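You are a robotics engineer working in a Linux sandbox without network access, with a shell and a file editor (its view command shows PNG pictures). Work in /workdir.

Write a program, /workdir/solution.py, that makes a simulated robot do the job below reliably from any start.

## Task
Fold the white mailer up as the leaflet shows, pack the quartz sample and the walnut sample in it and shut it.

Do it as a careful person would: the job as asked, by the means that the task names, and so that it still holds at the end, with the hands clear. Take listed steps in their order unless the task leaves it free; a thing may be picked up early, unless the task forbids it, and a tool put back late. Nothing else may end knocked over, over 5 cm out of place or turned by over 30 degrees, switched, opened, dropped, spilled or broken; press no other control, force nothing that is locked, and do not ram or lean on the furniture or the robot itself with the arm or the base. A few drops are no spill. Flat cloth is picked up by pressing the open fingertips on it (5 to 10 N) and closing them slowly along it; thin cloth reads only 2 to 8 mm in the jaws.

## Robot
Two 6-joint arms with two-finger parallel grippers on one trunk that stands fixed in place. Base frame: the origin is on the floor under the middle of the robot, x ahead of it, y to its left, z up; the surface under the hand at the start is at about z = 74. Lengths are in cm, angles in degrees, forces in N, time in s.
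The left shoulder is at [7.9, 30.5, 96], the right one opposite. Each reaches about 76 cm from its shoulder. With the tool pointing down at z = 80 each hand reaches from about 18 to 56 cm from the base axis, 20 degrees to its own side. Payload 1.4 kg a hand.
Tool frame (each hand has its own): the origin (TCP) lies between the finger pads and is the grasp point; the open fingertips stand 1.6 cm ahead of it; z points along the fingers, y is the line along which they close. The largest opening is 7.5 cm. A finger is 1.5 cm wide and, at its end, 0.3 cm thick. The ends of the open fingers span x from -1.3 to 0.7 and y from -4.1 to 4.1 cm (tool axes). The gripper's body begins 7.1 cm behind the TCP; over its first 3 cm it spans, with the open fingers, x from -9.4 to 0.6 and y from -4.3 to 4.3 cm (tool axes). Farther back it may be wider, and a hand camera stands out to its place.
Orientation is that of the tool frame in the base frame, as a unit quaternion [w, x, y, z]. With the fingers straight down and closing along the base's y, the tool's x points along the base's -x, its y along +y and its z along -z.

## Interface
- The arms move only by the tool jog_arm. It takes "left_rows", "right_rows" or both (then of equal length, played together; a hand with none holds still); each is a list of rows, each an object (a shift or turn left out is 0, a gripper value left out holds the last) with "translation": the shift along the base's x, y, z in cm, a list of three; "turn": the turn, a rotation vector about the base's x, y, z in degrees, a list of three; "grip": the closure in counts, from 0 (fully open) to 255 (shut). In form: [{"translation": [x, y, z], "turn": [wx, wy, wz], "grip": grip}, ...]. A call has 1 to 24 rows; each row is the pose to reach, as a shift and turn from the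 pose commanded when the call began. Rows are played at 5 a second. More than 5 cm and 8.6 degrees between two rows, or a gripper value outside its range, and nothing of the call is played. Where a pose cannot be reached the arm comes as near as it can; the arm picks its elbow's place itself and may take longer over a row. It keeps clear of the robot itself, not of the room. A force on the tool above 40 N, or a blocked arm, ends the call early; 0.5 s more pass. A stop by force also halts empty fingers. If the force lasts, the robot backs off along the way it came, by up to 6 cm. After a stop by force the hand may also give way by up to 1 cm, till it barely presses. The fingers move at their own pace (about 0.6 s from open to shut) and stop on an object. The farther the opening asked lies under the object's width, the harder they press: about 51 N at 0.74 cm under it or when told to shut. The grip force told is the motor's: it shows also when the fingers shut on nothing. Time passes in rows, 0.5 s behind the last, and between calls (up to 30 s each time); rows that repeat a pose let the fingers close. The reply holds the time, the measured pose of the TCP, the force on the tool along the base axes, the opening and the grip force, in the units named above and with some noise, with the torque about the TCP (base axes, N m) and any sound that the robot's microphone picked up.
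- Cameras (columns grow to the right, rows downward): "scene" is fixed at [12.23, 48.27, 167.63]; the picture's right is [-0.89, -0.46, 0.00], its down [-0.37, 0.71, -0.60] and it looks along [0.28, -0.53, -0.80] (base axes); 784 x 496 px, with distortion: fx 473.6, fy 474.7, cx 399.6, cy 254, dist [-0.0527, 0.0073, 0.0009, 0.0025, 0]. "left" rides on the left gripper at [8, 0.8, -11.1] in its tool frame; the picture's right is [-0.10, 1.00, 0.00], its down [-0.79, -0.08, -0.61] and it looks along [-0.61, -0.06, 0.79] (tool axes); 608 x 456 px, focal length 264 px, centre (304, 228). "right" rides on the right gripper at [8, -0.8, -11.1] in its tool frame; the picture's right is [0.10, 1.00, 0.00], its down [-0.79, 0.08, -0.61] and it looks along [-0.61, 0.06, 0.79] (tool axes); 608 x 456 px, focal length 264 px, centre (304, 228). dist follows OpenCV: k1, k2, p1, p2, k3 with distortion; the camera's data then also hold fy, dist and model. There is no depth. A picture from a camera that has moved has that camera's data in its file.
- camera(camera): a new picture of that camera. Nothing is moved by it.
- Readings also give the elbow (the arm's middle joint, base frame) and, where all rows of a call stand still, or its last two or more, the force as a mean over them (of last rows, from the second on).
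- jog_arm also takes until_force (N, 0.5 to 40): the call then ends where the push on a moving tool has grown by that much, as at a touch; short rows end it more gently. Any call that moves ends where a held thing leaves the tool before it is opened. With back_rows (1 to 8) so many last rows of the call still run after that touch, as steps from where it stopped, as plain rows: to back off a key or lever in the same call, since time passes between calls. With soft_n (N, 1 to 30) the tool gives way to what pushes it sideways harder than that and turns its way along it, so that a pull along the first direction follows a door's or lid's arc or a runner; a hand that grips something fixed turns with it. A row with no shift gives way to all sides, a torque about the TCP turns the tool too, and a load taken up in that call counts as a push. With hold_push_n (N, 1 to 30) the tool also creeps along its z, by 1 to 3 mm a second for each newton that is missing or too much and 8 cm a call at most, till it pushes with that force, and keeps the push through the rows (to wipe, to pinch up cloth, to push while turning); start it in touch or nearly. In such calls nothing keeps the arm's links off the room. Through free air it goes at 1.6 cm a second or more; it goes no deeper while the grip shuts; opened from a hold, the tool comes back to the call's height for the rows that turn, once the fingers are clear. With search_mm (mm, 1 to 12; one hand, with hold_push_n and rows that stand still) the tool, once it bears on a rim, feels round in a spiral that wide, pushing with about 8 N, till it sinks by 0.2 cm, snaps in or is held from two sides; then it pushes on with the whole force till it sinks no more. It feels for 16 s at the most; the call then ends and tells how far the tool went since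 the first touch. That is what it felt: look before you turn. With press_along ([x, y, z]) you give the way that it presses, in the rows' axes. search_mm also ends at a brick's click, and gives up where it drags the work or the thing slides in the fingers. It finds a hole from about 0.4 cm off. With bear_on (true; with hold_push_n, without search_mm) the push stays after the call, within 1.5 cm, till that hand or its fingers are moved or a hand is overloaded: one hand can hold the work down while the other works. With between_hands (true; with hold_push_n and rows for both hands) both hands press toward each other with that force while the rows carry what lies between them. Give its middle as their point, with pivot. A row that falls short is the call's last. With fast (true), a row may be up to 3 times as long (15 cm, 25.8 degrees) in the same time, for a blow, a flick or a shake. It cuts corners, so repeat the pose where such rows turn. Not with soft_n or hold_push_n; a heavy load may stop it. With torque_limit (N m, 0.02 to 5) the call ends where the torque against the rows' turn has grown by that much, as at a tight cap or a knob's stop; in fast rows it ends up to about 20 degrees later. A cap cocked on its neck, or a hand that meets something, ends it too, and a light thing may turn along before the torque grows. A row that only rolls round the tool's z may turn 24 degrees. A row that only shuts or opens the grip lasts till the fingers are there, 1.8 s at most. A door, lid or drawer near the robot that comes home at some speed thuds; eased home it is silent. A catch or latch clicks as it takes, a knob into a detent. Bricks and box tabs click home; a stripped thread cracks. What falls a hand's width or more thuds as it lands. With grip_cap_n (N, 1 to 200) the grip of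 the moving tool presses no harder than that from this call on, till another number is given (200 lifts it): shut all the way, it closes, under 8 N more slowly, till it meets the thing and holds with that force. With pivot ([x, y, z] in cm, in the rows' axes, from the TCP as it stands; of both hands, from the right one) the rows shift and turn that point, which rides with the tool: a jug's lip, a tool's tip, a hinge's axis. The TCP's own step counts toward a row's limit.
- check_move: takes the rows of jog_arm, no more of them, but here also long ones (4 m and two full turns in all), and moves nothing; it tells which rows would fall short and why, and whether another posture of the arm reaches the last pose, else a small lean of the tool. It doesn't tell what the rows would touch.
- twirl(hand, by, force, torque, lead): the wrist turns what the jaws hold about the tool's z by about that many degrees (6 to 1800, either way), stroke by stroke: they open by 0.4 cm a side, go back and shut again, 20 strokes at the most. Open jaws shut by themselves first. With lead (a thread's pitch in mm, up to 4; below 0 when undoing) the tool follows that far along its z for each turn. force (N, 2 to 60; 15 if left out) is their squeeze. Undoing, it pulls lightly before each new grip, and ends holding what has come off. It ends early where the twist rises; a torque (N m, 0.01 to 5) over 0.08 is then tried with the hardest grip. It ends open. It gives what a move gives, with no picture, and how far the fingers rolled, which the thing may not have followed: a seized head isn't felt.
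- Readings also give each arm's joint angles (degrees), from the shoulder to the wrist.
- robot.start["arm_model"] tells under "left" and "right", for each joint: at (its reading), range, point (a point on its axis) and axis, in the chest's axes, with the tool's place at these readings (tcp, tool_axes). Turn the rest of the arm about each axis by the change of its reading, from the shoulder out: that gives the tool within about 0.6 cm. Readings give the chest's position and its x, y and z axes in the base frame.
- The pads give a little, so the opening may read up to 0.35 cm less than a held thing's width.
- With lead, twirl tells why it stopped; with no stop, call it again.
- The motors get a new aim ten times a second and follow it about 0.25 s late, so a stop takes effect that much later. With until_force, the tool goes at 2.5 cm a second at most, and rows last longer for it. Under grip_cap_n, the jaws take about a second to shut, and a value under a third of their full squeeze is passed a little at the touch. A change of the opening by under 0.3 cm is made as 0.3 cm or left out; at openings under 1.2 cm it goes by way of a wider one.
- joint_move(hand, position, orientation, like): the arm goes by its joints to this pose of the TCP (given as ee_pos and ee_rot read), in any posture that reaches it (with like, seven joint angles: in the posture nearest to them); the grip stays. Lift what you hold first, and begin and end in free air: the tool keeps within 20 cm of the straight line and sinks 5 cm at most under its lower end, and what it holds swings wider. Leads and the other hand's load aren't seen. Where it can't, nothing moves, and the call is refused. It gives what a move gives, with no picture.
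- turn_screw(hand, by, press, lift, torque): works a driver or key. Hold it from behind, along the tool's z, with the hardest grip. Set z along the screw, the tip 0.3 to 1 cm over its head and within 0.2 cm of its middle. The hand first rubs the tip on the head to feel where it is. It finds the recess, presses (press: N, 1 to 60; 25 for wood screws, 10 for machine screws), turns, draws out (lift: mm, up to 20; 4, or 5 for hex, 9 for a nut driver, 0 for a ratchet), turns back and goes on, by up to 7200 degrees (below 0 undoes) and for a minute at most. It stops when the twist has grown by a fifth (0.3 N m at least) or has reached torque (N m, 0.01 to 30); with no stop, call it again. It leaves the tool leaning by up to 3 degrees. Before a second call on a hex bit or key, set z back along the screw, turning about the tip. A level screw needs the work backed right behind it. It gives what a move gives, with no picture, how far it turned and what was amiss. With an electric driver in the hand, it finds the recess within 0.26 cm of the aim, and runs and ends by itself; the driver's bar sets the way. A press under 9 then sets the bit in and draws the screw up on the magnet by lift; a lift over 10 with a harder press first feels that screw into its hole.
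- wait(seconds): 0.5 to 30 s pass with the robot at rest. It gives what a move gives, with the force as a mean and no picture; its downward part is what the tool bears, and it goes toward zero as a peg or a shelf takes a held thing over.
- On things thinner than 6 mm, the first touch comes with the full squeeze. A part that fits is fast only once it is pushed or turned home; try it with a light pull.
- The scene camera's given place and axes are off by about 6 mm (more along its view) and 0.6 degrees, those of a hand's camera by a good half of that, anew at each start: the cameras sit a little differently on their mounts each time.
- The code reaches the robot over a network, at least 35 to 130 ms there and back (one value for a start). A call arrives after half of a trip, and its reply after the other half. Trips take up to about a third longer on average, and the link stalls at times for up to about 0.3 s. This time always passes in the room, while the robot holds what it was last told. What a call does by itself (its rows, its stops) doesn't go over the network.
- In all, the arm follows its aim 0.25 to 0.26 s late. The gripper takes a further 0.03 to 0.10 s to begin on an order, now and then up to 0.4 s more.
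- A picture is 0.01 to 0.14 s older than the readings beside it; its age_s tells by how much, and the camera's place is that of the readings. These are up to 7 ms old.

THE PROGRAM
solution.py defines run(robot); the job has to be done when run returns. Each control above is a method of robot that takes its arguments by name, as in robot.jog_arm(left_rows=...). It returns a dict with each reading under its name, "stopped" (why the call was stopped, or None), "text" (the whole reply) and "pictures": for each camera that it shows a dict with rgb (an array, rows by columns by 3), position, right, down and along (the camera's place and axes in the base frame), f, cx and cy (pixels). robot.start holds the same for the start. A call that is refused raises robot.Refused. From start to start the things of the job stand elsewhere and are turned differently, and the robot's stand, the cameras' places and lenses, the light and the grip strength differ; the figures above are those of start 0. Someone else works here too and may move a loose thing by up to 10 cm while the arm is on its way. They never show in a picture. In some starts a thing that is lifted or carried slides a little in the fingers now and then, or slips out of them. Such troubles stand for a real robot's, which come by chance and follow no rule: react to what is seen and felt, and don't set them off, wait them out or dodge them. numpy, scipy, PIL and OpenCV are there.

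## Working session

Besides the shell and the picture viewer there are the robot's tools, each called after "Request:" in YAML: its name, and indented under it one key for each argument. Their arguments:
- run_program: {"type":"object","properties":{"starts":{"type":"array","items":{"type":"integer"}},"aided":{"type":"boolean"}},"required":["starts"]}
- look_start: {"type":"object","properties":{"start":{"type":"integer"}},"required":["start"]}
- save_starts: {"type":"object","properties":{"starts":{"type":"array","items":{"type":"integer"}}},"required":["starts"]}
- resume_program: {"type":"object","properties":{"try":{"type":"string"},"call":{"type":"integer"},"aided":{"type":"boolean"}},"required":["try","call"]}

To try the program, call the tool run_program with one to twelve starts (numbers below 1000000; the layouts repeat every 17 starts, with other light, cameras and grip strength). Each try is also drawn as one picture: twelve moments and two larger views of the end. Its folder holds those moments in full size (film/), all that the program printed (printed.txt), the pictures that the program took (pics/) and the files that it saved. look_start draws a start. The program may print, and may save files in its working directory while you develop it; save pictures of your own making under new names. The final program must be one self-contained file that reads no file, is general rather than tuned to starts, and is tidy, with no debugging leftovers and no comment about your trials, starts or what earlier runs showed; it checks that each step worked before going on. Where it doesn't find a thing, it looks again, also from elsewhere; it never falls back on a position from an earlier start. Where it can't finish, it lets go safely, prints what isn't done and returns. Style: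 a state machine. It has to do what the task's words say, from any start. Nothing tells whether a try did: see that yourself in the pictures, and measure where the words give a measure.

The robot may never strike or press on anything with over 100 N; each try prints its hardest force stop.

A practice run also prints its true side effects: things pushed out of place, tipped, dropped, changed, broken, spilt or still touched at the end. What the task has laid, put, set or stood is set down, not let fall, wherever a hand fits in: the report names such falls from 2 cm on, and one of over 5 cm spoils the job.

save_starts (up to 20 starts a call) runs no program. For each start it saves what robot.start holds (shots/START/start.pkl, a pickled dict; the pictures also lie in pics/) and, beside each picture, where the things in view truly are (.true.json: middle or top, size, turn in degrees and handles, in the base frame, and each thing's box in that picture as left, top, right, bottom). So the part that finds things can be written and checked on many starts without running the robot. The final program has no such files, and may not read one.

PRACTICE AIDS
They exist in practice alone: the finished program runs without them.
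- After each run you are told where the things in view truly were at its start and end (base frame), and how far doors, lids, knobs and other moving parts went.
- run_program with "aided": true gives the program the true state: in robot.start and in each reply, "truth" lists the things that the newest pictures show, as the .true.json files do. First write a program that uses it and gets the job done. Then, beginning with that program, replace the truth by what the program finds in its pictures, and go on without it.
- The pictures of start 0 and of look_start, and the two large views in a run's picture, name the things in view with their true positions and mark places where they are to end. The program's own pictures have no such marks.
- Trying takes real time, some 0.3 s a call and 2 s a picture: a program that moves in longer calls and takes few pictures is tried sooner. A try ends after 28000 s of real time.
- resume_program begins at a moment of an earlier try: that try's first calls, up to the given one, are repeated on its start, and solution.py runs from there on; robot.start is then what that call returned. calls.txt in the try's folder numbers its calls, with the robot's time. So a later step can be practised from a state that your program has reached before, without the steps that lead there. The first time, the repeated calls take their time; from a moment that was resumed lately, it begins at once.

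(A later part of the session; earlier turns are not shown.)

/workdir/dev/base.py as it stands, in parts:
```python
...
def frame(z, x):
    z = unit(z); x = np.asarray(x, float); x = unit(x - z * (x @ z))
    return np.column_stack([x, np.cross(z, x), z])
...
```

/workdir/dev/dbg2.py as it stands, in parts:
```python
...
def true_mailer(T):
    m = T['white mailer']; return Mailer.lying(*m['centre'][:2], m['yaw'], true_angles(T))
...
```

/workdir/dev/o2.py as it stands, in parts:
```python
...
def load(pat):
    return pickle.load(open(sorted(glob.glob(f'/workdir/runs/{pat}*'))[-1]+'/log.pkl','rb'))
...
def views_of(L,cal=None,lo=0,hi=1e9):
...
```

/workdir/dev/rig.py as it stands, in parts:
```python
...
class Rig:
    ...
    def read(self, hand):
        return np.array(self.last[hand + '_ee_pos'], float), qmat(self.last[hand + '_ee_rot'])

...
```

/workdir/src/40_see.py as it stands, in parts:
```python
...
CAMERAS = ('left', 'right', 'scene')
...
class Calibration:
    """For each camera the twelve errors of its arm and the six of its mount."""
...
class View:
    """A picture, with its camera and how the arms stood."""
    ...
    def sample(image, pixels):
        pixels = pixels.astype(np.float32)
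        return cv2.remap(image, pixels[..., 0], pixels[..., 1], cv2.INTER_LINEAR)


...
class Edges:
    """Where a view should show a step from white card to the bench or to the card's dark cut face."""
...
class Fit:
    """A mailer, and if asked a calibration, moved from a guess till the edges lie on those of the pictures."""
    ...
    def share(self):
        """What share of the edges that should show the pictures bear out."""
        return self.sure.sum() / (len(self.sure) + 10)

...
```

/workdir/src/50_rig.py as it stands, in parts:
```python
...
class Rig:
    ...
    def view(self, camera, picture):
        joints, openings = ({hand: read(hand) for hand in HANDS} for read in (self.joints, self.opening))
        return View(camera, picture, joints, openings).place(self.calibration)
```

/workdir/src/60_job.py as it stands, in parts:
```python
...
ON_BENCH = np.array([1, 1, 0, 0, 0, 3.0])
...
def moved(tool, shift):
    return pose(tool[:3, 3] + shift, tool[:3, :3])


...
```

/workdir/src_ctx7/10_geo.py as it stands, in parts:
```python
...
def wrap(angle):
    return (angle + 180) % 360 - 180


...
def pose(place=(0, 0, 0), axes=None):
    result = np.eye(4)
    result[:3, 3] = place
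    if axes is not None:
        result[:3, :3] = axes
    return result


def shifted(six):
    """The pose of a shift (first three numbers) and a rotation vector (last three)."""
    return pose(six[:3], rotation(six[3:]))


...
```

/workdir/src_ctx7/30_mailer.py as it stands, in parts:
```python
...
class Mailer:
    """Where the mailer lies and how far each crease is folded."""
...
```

View /workdir/pics/a.png

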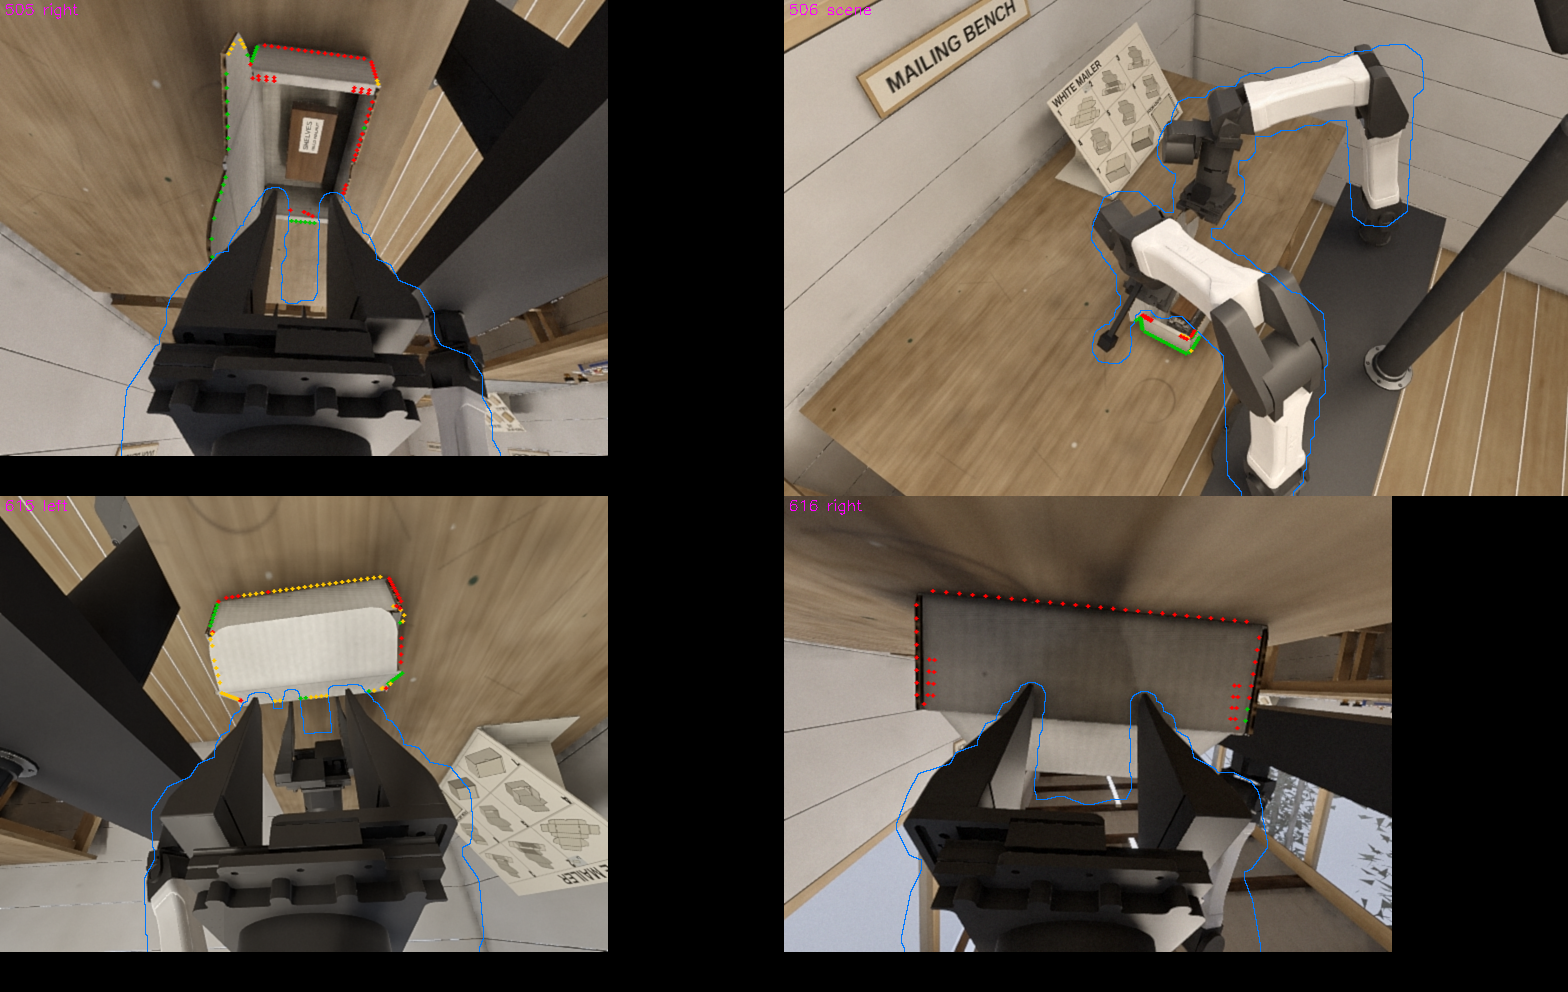

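```bash
cd /workdir && cat > dev/bench.py <<'E'
exec(open('/workdir/dev/o2.py').read())
def groups(pat):
    L=load(pat); cal=Calibration(np.array(L[-1]['before']['errors'])); V=views_of(L,cal,55,L[-1]['n']-3); G=[]
    for a,b,c in zip(V,V[1:],V[2:]):
        if (a.camera,b.camera,c.camera)==CAMERAS and c.n==a.n+2 and c.truth['white mailer']['tilt']<1: G.append([a,b,c])
    return cal,G
def bench(pat,step=2,verbose=False):
    cal,G=groups(pat); rnd=np.random.default_rng(0); R=[]
    for g in G[::step]:
        t=true_mailer(g[-1].truth); free=[n for n,a in t.angles.items() if abs(a)>14 and n[:3] not in('out','rim','inn') and not('ear' in n and t.angles['outer'+n[-1]]>60) and not(n[:4]=='wing' and t.angles['lid']>30)]
        guess=Mailer(t.frame@shifted(rnd.normal(size=6)*(.5,.5,0,0,0,2)),{n:a+(n in free)*rnd.normal()*4 for n,a in t.angles.items()})
        f=Fit(g,guess,cal,ON_BENCH,{n:8. if n in free else 1.*(abs(a)>5) for n,a in t.angles.items()})
        w=Fit(g,t.moved(pose((4,3,0))),cal,ON_BENCH*.05,{},reaches=(4,2))
        d=f.mailer.centre-t.centre; he=[f.mailer.angles[n]-t.angles[n] for n in free] or [0]
        R.append((g[0].n,f.share(),w.share(),d[0],d[1],wrap(f.mailer.yaw-t.yaw),max(he,key=abs)))
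        if verbose: print(np.round(R[-1],2),free[int(np.argmax(np.abs(he)))] if free else '')
    R=np.array(R); late=R[R[:,0]>170]
    for r in (R[R[:,0]<=170],late):
        if len(r): print(pat,len(r),'share min/mean %.2f %.2f wrong max %.2f'%(r[:,1].min(),r[:,1].mean(),r[:,2].max()),'mean',r[:,3:].mean(0).round(2),'sd',r[:,3:].std(0).round(2),'max',np.abs(r[:,3:]).max(0).round(2))
E
cat > /tmp/a.py <<'E'
exec(open('/workdir/dev/bench.py').read())
bench('051_start0')
old_init=View.__init__
def init(s,*a):
    old_init(s,*a); r,b=(cv2.GaussianBlur(s.rgb[...,k].astype(np.float32),(0,0),.7) for k in (0,2))
    k=np.percentile(((b+1)/(r+1))[r>50][::7],20); s.k=k
    s.blue=b-MIX*k*r
View.__init__=init
def search(self, reach):
        if not len(self.points): return np.zeros(0), np.zeros(0)
        steps = np.arange(-reach - 1.5, reach + 1.6, 0.5)
        pixels = self.pixels[:, None] + self.normal[:, None] * steps[:, None]
        profile = self.view.sample(self.view.blue, pixels)
        clear = self.view.sample(self.view.clear, pixels) > 0.99
        inner, outer = profile[:, :-4], profile[:, 4:]
        drop = (inner - outer) * (clear[:, :-4] & clear[:, 4:])
        contrast = drop / (np.maximum(inner,0) + C)
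        offsets = steps[2:-2]
        peak = (drop[:, 1:-1] >= drop[:, :-2]) & (drop[:, 1:-1] >= drop[:, 2:])
        sure = np.clip((contrast[:, 1:-1] - A) / B, 0, 1) * peak
        best = (sure * (1 - 0.5 * (offsets[1:-1] / reach) ** 2)).argmax(1)
        rows = np.arange(len(best))
        a, b, c = (drop[rows, best + k] for k in range(3))
        fine = np.clip(0.5 * (a - c) / (a - 2 * b + c - 1e-6), -1, 1)
        return offsets[best + 1] + 0.5 * fine, sure[rows, best]
Edges.search=search
for MIX,C,A,B in ((1,20,.08,.15),(.85,20,.06,.15),(.7,20,.05,.15)):
    print(MIX,C,A,B); bench('051_start0')
E
time python /tmp/a.py
```

```text
051_start0 4 share min/mean 0.81 0.90 wrong max 0.17 mean [-0.23 -0.2 0.13 0] sd [0.04 0.08 0.1 0] max [0.27 0.29 0.24 0]
051_start0 21 share min/mean 0.37 0.64 wrong max 0.12 mean [-0.18 -0.2 0.36 -0.74] sd [0.07 0.06 0.35 3.68] max [0.35 0.35 1.41 12]
1 20 0.08 0.15
051_start0 4 share min/mean 0.82 0.89 wrong max 0.17 mean [-0.22 -0.2 0.13 0] sd [0.04 0.07 0.1 0] max [0.26 0.28 0.24 0]
051_start0 21 share min/mean 0.47 0.81 wrong max 0.14 mean [-0.2 -0.16 0.3 -0.3] sd [0.05 0.07 0.26 3.25] max [0.34 0.28 0.79 12]
0.85 20 0.06 0.15
051_start0 4 share min/mean 0.84 0.90 wrong max 0.18 mean [-0.23 -0.19 0.14 0] sd [0.04 0.08 0.1 0] max [0.27 0.28 0.23 0]
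051_start0 21 share min/mean 0.47 0.79 wrong max 0.18 mean [-0.2 -0.16 0.31 -0.41] sd [0.05 0.07 0.26 3.25] max [0.34 0.28 0.78 12]
0.7 20 0.05 0.15
051_start0 4 share min/mean 0.84 0.91 wrong max 0.18 mean [-0.23 -0.19 0.13 0] sd [0.03 0.08 0.1 0] max [0.27 0.28 0.24 0]
051_start0 21 share min/mean 0.46 0.77 wrong max 0.20 mean [-0.19 -0.16 0.32 -0.32] sd [0.06 0.07 0.28 3.23] max [0.33 0.29 0.8 12]
real	0m28.488s
user	0m26.874s
sys	0m1.016s
```

```bash
cd /workdir; ls src dev; wc -l src/*; cat b.sh o.sh
```

```text
dev:
aid.py
aid2.py
base.py
bench.py
c1.py
c10.py
c11.py
c12.py
c13.py
c14.py
c15.py
c16.py
c17.py
c2.py
c3.py
c4.py
c5.py
c6.py
c7.py
c8.py
c9.py
caldata.pkl
cam.py
dbg.py
dbg2.py
e1.py
e2.py
e3.py
e4.py
e5.py
kin.py
lab.py
lab2.py
mkstate.py
mont.py
o2.py
o3.py
off.py
rig.py
shape.py
sim.py

src:
10_geo.py
20_arm.py
30_mailer.py
40_see.py
42_find.py
45_room.py
50_rig.py
60_job.py
62_samples.py
65_drag.py
70_walls.py
75_sides.py
80_lid.py
85_run.py
   96 src/10_geo.py
  106 src/20_arm.py
  144 src/30_mailer.py
  227 src/40_see.py
  118 src/42_find.py
   76 src/45_room.py
  114 src/50_rig.py
  258 src/60_job.py
  100 src/62_samples.py
   67 src/65_drag.py
  180 src/70_walls.py
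  216 src/75_sides.py
  152 src/80_lid.py
   62 src/85_run.py
 1916 total
#!/bin/bash
# b.sh experiment [statefile]
cd /workdir; cat src/[1-8]*.py dev/dbg2.py dev/aid2.py $2 dev/$1.py > solution.py; python -c "exec(open('solution.py').read())"
#!/bin/bash
cd /workdir; n=$(ls -d runs/* | tail -1 | cut -c6-8); for d in runs/${n}_*; do echo "== $d"; cat $d/out.txt; done; date
```

```bash
cd /workdir; cat src/10_geo* src/20_arm* src/30_mailer*
```

```text
import itertools
import math
import re

import cv2
import numpy as np

# ------------------------------------------------------------------ geometry
# Poses are 4 x 4 matrices; lengths are in cm, angles in degrees.

BENCH = 74.0
X, Y, Z = np.eye(3)


def unit(v):
    v = np.asarray(v, float)
    return v / np.linalg.norm(v)


def cos_sin(angle):
    return math.cos(math.radians(angle)), math.sin(math.radians(angle))


def heading(angle):
    return np.array([*cos_sin(angle), 0.0])


def wrap(angle):
    return (angle + 180) % 360 - 180


def rotation(vector):
    return cv2.Rodrigues(np.radians(np.asarray(vector, float)))[0]


def rotation_vector(matrix):
    return np.degrees(cv2.Rodrigues(np.ascontiguousarray(matrix[:3, :3]))[0].ravel())


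def pose(place=(0, 0, 0), axes=None):
    result = np.eye(4)
    result[:3, 3] = place
    if axes is not None:
        result[:3, :3] = axes
    return result


def shifted(six):
    """The pose of a shift (first three numbers) and a rotation vector (last three)."""
    return pose(six[:3], rotation(six[3:]))


def turned(axis, point, angle):
    axes = rotation(np.asarray(axis, float) * angle)
    return pose(point - axes @ point, axes)


def inverse(frame):
    return pose(-frame[:3, :3].T @ frame[:3, 3], frame[:3, :3].T)


def carry(frame, points):
    return np.asarray(points, float) @ frame[:3, :3].T + frame[:3, 3]


def axes_from(z, x):
    z = unit(z)
    x = unit(np.asarray(x, float) - z * np.dot(x, z))
    return np.column_stack([x, np.cross(z, x), z])


def apart(a, b):
    """Distance and angle between two poses."""
    return np.linalg.norm(a[:3, 3] - b[:3, 3]), np.linalg.norm(rotation_vector(b[:3, :3] @ a[:3, :3].T))


def between(a, b, share):
    turn = rotation_vector(b[:3, :3] @ a[:3, :3].T)
    return pose(a[:3, 3] + share * (b[:3, 3] - a[:3, 3]), rotation(share * turn) @ a[:3, :3])


def twist(axis, point):
    """The motion of one degree about an axis, as velocity at the origin and spin."""
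    return np.radians(np.concatenate([np.cross(point, axis), axis]))


def free_twists(frame):
    """The motions of one cm along, and one degree about, each axis of a frame."""
    axes = frame[:3, :3].T
    return [np.concatenate([a, np.zeros(3)]) for a in axes] + [twist(a, frame[:3, 3]) for a in axes]


def yaw_of(frame):
    return math.degrees(math.atan2(frame[1, 0], frame[0, 0]))


# ------------------------------------------------------------------ the arms

HANDS = ('left', 'right')
OWN_SIDE = {'left': 1, 'right': -1}
SHOULDER = {hand: pose((6, 30 * side, 96)) for hand, side in OWN_SIDE.items()}
LINKS = np.array([(0, 0, 0), (2.0, 0, 0), (0, 0, 26.4), (0, 0, 25.23), (0, 0, 7.4), (0, 0, 0)])
JOINT_AXES = (Z, Y, Y, Y, -X, Z)
WRIST = np.array([-4.45, 0.0, -16.6])
JOINT_LOW = np.array([-148, -88, 10, -74.2, -88, -118])
JOINT_HIGH = np.array([148, 118, 161, 101.8, 88, 118])
TIP = np.array([0, 0, 1.6])
HOME_JOINTS = np.array([0, 27.7, 88.4, 64, 0, 0])


def other(hand):
    return HANDS[1 - HANDS.index(hand)]


def link_frames(shoulder, joints):
    """The frame of each link, and last that of the tool."""
    frames = [shoulder]
    for link, axis, angle in zip(LINKS, JOINT_AXES, joints):
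        frames.append(frames[-1] @ pose(link, rotation(axis * angle)))
    return frames[1:] + [frames[-1] @ pose(-WRIST)]


def solve_joints(shoulder, tool):
    """The joint angles for a pose of the tool; the elbow is straight where that is too far."""
    tool = inverse(shoulder) @ tool
    wrist = carry(tool, WRIST)
    yaw = math.atan2(wrist[1], wrist[0])
    axes = rotation(-Z * math.degrees(yaw)) @ tool[:3, :3]
    side = math.asin(max(-1.0, min(1.0, axes[1, 2])))
    pitch = math.atan2(axes[0, 2], axes[2, 2]) % (2 * math.pi)
    across = np.array([math.cos(pitch), 0, -math.sin(pitch)])
    roll = math.atan2(-across @ axes[:, 1], across @ axes[:, 0])
    upper, fore, last = LINKS[2:5, 2]
    out = math.hypot(wrist[0], wrist[1]) - LINKS[1, 0] - last * math.sin(pitch)
    up = wrist[2] - last * math.cos(pitch)
    bend = math.acos(max(-1.0, min(1.0, (out ** 2 + up ** 2 - upper ** 2 - fore ** 2) / (2 * upper * fore))))
    lift = math.atan2(out, up) - math.atan2(fore * math.sin(bend), upper + fore * math.cos(bend))
    return np.degrees([yaw, lift, bend, pitch - lift - bend, side, roll])


def joint_margin(joints):
    return float(min((joints - JOINT_LOW).min(), (JOINT_HIGH - joints).min()))


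def sag(joints):
    """How far the arm's weight bends each joint beyond what its motor reads."""
    upper, fore, pitch = np.radians(np.cumsum(joints[1:4]))
    wrist = 1.8 * math.sin(pitch)
    elbow = wrist + 5.2 * math.sin(fore)
    sideways = math.cos(pitch) * math.sin(math.radians(joints[4]))
    return np.array([0, 0.038 * (elbow + 8.2 * math.sin(upper)), 0.03 * elbow, 0.3 * wrist, 0.37 * sideways, 0])


def make_balls():
    """Balls that together make up an arm: link (6 is the tool), finger's side or 0, middle and radius."""
    finger = [(0, 0.15, 1.15, 0.5), (-0.1, 0.25, 0.3, 0.65), (-1.2, 0.25, 0.1, 0.55), (-0.1, 0.4, -1.0, 0.8),
              (-1.4, 0.4, -1.0, 0.7), (-2.6, 0.4, -1.2, 0.6), (-0.3, 0.6, -2.6, 1.0), (-2.1, 0.6, -2.6, 0.9),
              (-3.9, 0.6, -2.7, 0.9), (-0.6, 1.0, -4.5, 1.3), (-3.2, 1.0, -4.5, 1.3), (-5.8, 1.0, -4.6, 1.2),
              (-0.3, 1.5, -6.0, 1.4), (-3.0, 1.3, -6.3, 1.4), (-5.5, 1.3, -6.3, 1.4), (-8.0, 1.3, -6.3, 1.4)]
    balls = [(6, side, x, side * y, z, r) for side in (1, -1) for x, y, z, r in finger]
    balls += [(6, 0, x, y, -8.4, 1.6) for x in (-8, -5.6, -3.2, -0.8) for y in (-3, -1, 1, 3)]
    balls += [(6, 0, -0.5, y, -6.9, 1.3) for y in (-3, -1, 1, 3)]
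    balls += [(6, 0, -4.45, 0, z, 3.2) for z in (-12, -15, -18)]
    balls += [(6, 0, x, 0, -12.5, 1.0) for x in (0, 2, 4, 6)] + [(6, 0, 8.7, 0, -12.3, 2.2)]
    balls += [(3, 0, x, 0, z, 3.5) for x, z in ((-3, 7.4), (-6, 7.4), (0, 3.5), (-4.5, 2.5), (0, 0))]
    balls += [(2, 0, -5.5 + k * 0.8, 0, 4 * k, 4.0) for k in range(6)] + [(1, 0, 0, 0, z, 4.5) for z in range(2, 30, 5)]
    balls = np.array(balls)
    return balls[:, 0].astype(int), balls[:, 1], balls[:, 2:5], balls[:, 5]


BALL_LINK, BALL_SIDE, BALL_MIDDLE, BALL_RADIUS = make_balls()


class Arm:
    """Where an arm truly is when it reads certain joint angles.

    Its errors are the offsets of the six readings, then the shift and the turn of its shoulder. In the
    middle of its reach the readings place the tool nearly right, whatever their offsets."""

    def __init__(self, hand, errors):
        self.offsets = errors[:6]
        self.shoulder = SHOULDER[hand] @ shifted(errors[6:] + (0, 0, 0, 0.13 * OWN_SIDE[hand], -0.77, 0))
        miss = self.tool(HOME_JOINTS) - link_frames(SHOULDER[hand], HOME_JOINTS)[6]
        self.shoulder[:3, 3] += 0.09 * Z - 0.86 * (miss[:3, 3] - errors[6:9])

    def frames(self, joints):
        return link_frames(self.shoulder, joints + self.offsets + sag(joints))

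    def tool(self, joints):
        return self.frames(joints)[6]

    def joints(self, tool):
        true = solve_joints(self.shoulder, tool)
        return true - self.offsets - sag(true - self.offsets)

    def balls(self, joints, opening):
        """The middles of the arm's balls."""
        frames = np.array(self.frames(joints))[BALL_LINK]
        local = BALL_MIDDLE + np.outer(BALL_SIDE, Y) * opening / 2
        return np.einsum('nij,nj->ni', frames[:, :3, :3], local) + frames[:, :3, 3]


# ------------------------------------------------------------------ the mailer
# Its frame: x to the right, y from the front wall to the lid, z up from the middle of the floor's thickness.

CARD = 0.3
FLOOR_X, FLOOR_Y = 9.85, 5.66
EAR_X, WING_X = 9.49, 8.75
WALL = 6.3
LID = 10.95
SIDES = {1: '+', -1: '-'}


def mirrored(points, sx, sy=1):
    return [(sx * x, sy * y) for x, y in points]


def both_halves(points):
    return points + mirrored(points, -1)[::-1]


def half_planes(outline):
    """The outward normal of each side of a convex outline, and how far along it that side lies."""
    out = np.cross(np.roll(outline, -1, 0) - outline, Z)
    out *= (np.sign(((outline - outline.mean(0)) * out).sum(1)) / np.linalg.norm(out, axis=1))[:, None]
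    return out, (outline * out).sum(1)


class Panel:
    """A panel of the flat blank: the crease that joins it to its parent, its outline and its cut edges."""

    def __init__(self, parent, crease, outward, outline, cuts=()):
        self.parent = parent
        self.crease = np.array([*crease, 0.0])
        self.outward = np.array([*outward, 0.0])
        self.axis = np.cross(self.outward, Z)
        self.outline = np.array([(x, y, 0.0) for x, y in outline])
        self.middle = self.outline.mean(0)
        self.normals, self.bounds = half_planes(self.outline)
        self.cuts = [np.array([(x, y, 0.0) for x, y in line]) for line in cuts]


def make_panels():
    ear = [(EAR_X, 5.98), (14.4, 5.98), (14.8, 6.4), (14.8, 10.2), (12.25, 11.62), (EAR_X, 11.8)]
    wing = [(WING_X, 12.15), (9.5, 12.2), (10.5, 12.65), (11.5, 13.3), (12.5, 14.4), (14.17, 16.9), (14.17, 20.45),
            (WING_X, 22.35)]
    tuck = both_halves([(8.3, 22.9), (8.3, 26.32), (7.98, 27.52), (7.1, 28.4), (5.9, 28.72)])
    panels = {
        'floor': Panel(None, (0, 0), (0, 1), both_halves([(FLOOR_X, -FLOOR_Y), (FLOOR_X, FLOOR_Y)]),
                       [mirrored([(9.0, 1.8), (9.0, 4.15)], sx, sy) for sx in SIDES for sy in SIDES]),
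        'front': Panel('floor', (0, -FLOOR_Y), (0, -1), both_halves([(9.6, -FLOOR_Y), (9.6, -12.0)]),
                       [mirrored([(1.3, -12.0), (9.4, -12.0)], s) for s in SIDES]),
        'back': Panel('floor', (0, FLOOR_Y), (0, 1), both_halves([(9.6, FLOOR_Y), (9.6, 11.95)])),
        'lid': Panel('back', (0, 11.95), (0, 1), both_halves([(WING_X, 11.95), (WING_X, 22.9)])),
        'tuck': Panel('lid', (0, 22.9), (0, 1), tuck, [tuck]),
    }
    for s, tag in SIDES.items():
        def strip(parent, x0, y0, x1, y1, more=()):
            edges = [[(x0, y0), (x1, y1)], *more]
            return Panel(parent, (s * x0, 0), (s, 0), mirrored([(x0, -y0), (x1, -y1), (x1, y1), (x0, y0)], s),
                         [mirrored(edge, s, sy) for edge in edges for sy in SIDES])

        def flap(parent, x, outline):
            return Panel(parent, (s * x, 0), (s, 0), outline, [outline])
        panels['front ear' + tag] = flap('front', EAR_X, mirrored(ear, s, -1))
        panels['back ear' + tag] = flap('back', EAR_X, mirrored(ear, s))
        panels['wing' + tag] = flap('lid', WING_X, mirrored(wing, s))
        panels['outer' + tag] = strip('floor', FLOOR_X, 5.84, 16.15, 5.84)
        panels['rim' + tag] = strip('outer' + tag, 16.15, 5.44, 16.82, 5.44)
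        panels['inner' + tag] = strip('rim' + tag, 16.82, 5.44, 23.0, 5.12,
                                      ([(23.0, 0), (23.0, 1.6)], [(23.3, 2.3), (23.3, 3.7)]))
    return panels


PANELS = make_panels()
NAMES = list(PANELS)
HINGES = NAMES[1:]


def lineage(name):
    return [] if name is None else [name] + lineage(PANELS[name].parent)


CARRIES = np.array([[hinge in lineage(name) for hinge in HINGES] for name in NAMES], float)


def edge_samples(spacing=0.7):
    """Points on the cut edges and creases: panel, place, way along, way out of the panel, parent across a crease."""
    samples = []
    for index, panel in enumerate(PANELS.values()):
        lines = [(a, b, -1) for cut in panel.cuts for a, b in zip(cut, cut[1:])]
        if panel.parent:
            ends = [p for p in panel.outline if abs((p - panel.crease) @ panel.outward) < 0.01]
            lines.append((*ends, NAMES.index(panel.parent)))
        for a, b, parent in lines:
            count = max(1, round(np.linalg.norm(b - a) / spacing) - 1)
            along = unit(b - a)
            out = np.cross(along, Z) * np.sign(np.cross(along, Z) @ (a - panel.middle))
            samples += [(index, a + (b - a) * (k + 1) / (count + 1), along, out, parent) for k in range(count)]
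    return [np.array(column) for column in zip(*samples)]


EDGE_PANEL, EDGE_POINT, EDGE_ALONG, EDGE_OUT, EDGE_PARENT = edge_samples()


class Mailer:
    """Where the mailer lies and how far each crease is folded."""

    def __init__(self, frame, angles=None):
        self.frame = frame
        self.angles = {**dict.fromkeys(HINGES, 0.0), **(angles or {})}

    @classmethod
    def lying(cls, x, y, yaw, angles=None):
        return cls(pose((x, y, BENCH + CARD / 2), rotation(Z * yaw)), angles)

    @property
    def centre(self):
        return self.frame[:3, 3]

    @property
    def yaw(self):
        return yaw_of(self.frame)

    def folded(self, angles):
        return Mailer(self.frame, {**self.angles, **angles})

    def level(self):
        return Mailer.lying(*self.centre[:2], self.yaw, self.angles)

    def moved(self, motion):
        """The mailer after a motion that is given in its own frame."""
        return Mailer(self.frame @ motion, self.angles)

    def frames(self):
        """For each panel the pose that carries it from the flat blank to where it is."""
        frames = {'floor': self.frame}
        for name in HINGES:
            panel = PANELS[name]
            frames[name] = frames[panel.parent] @ turned(panel.axis, panel.crease, self.angles[name])
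        return frames

    def outlines(self):
        return {name: carry(frame, PANELS[name].outline) for name, frame in self.frames().items()}
```

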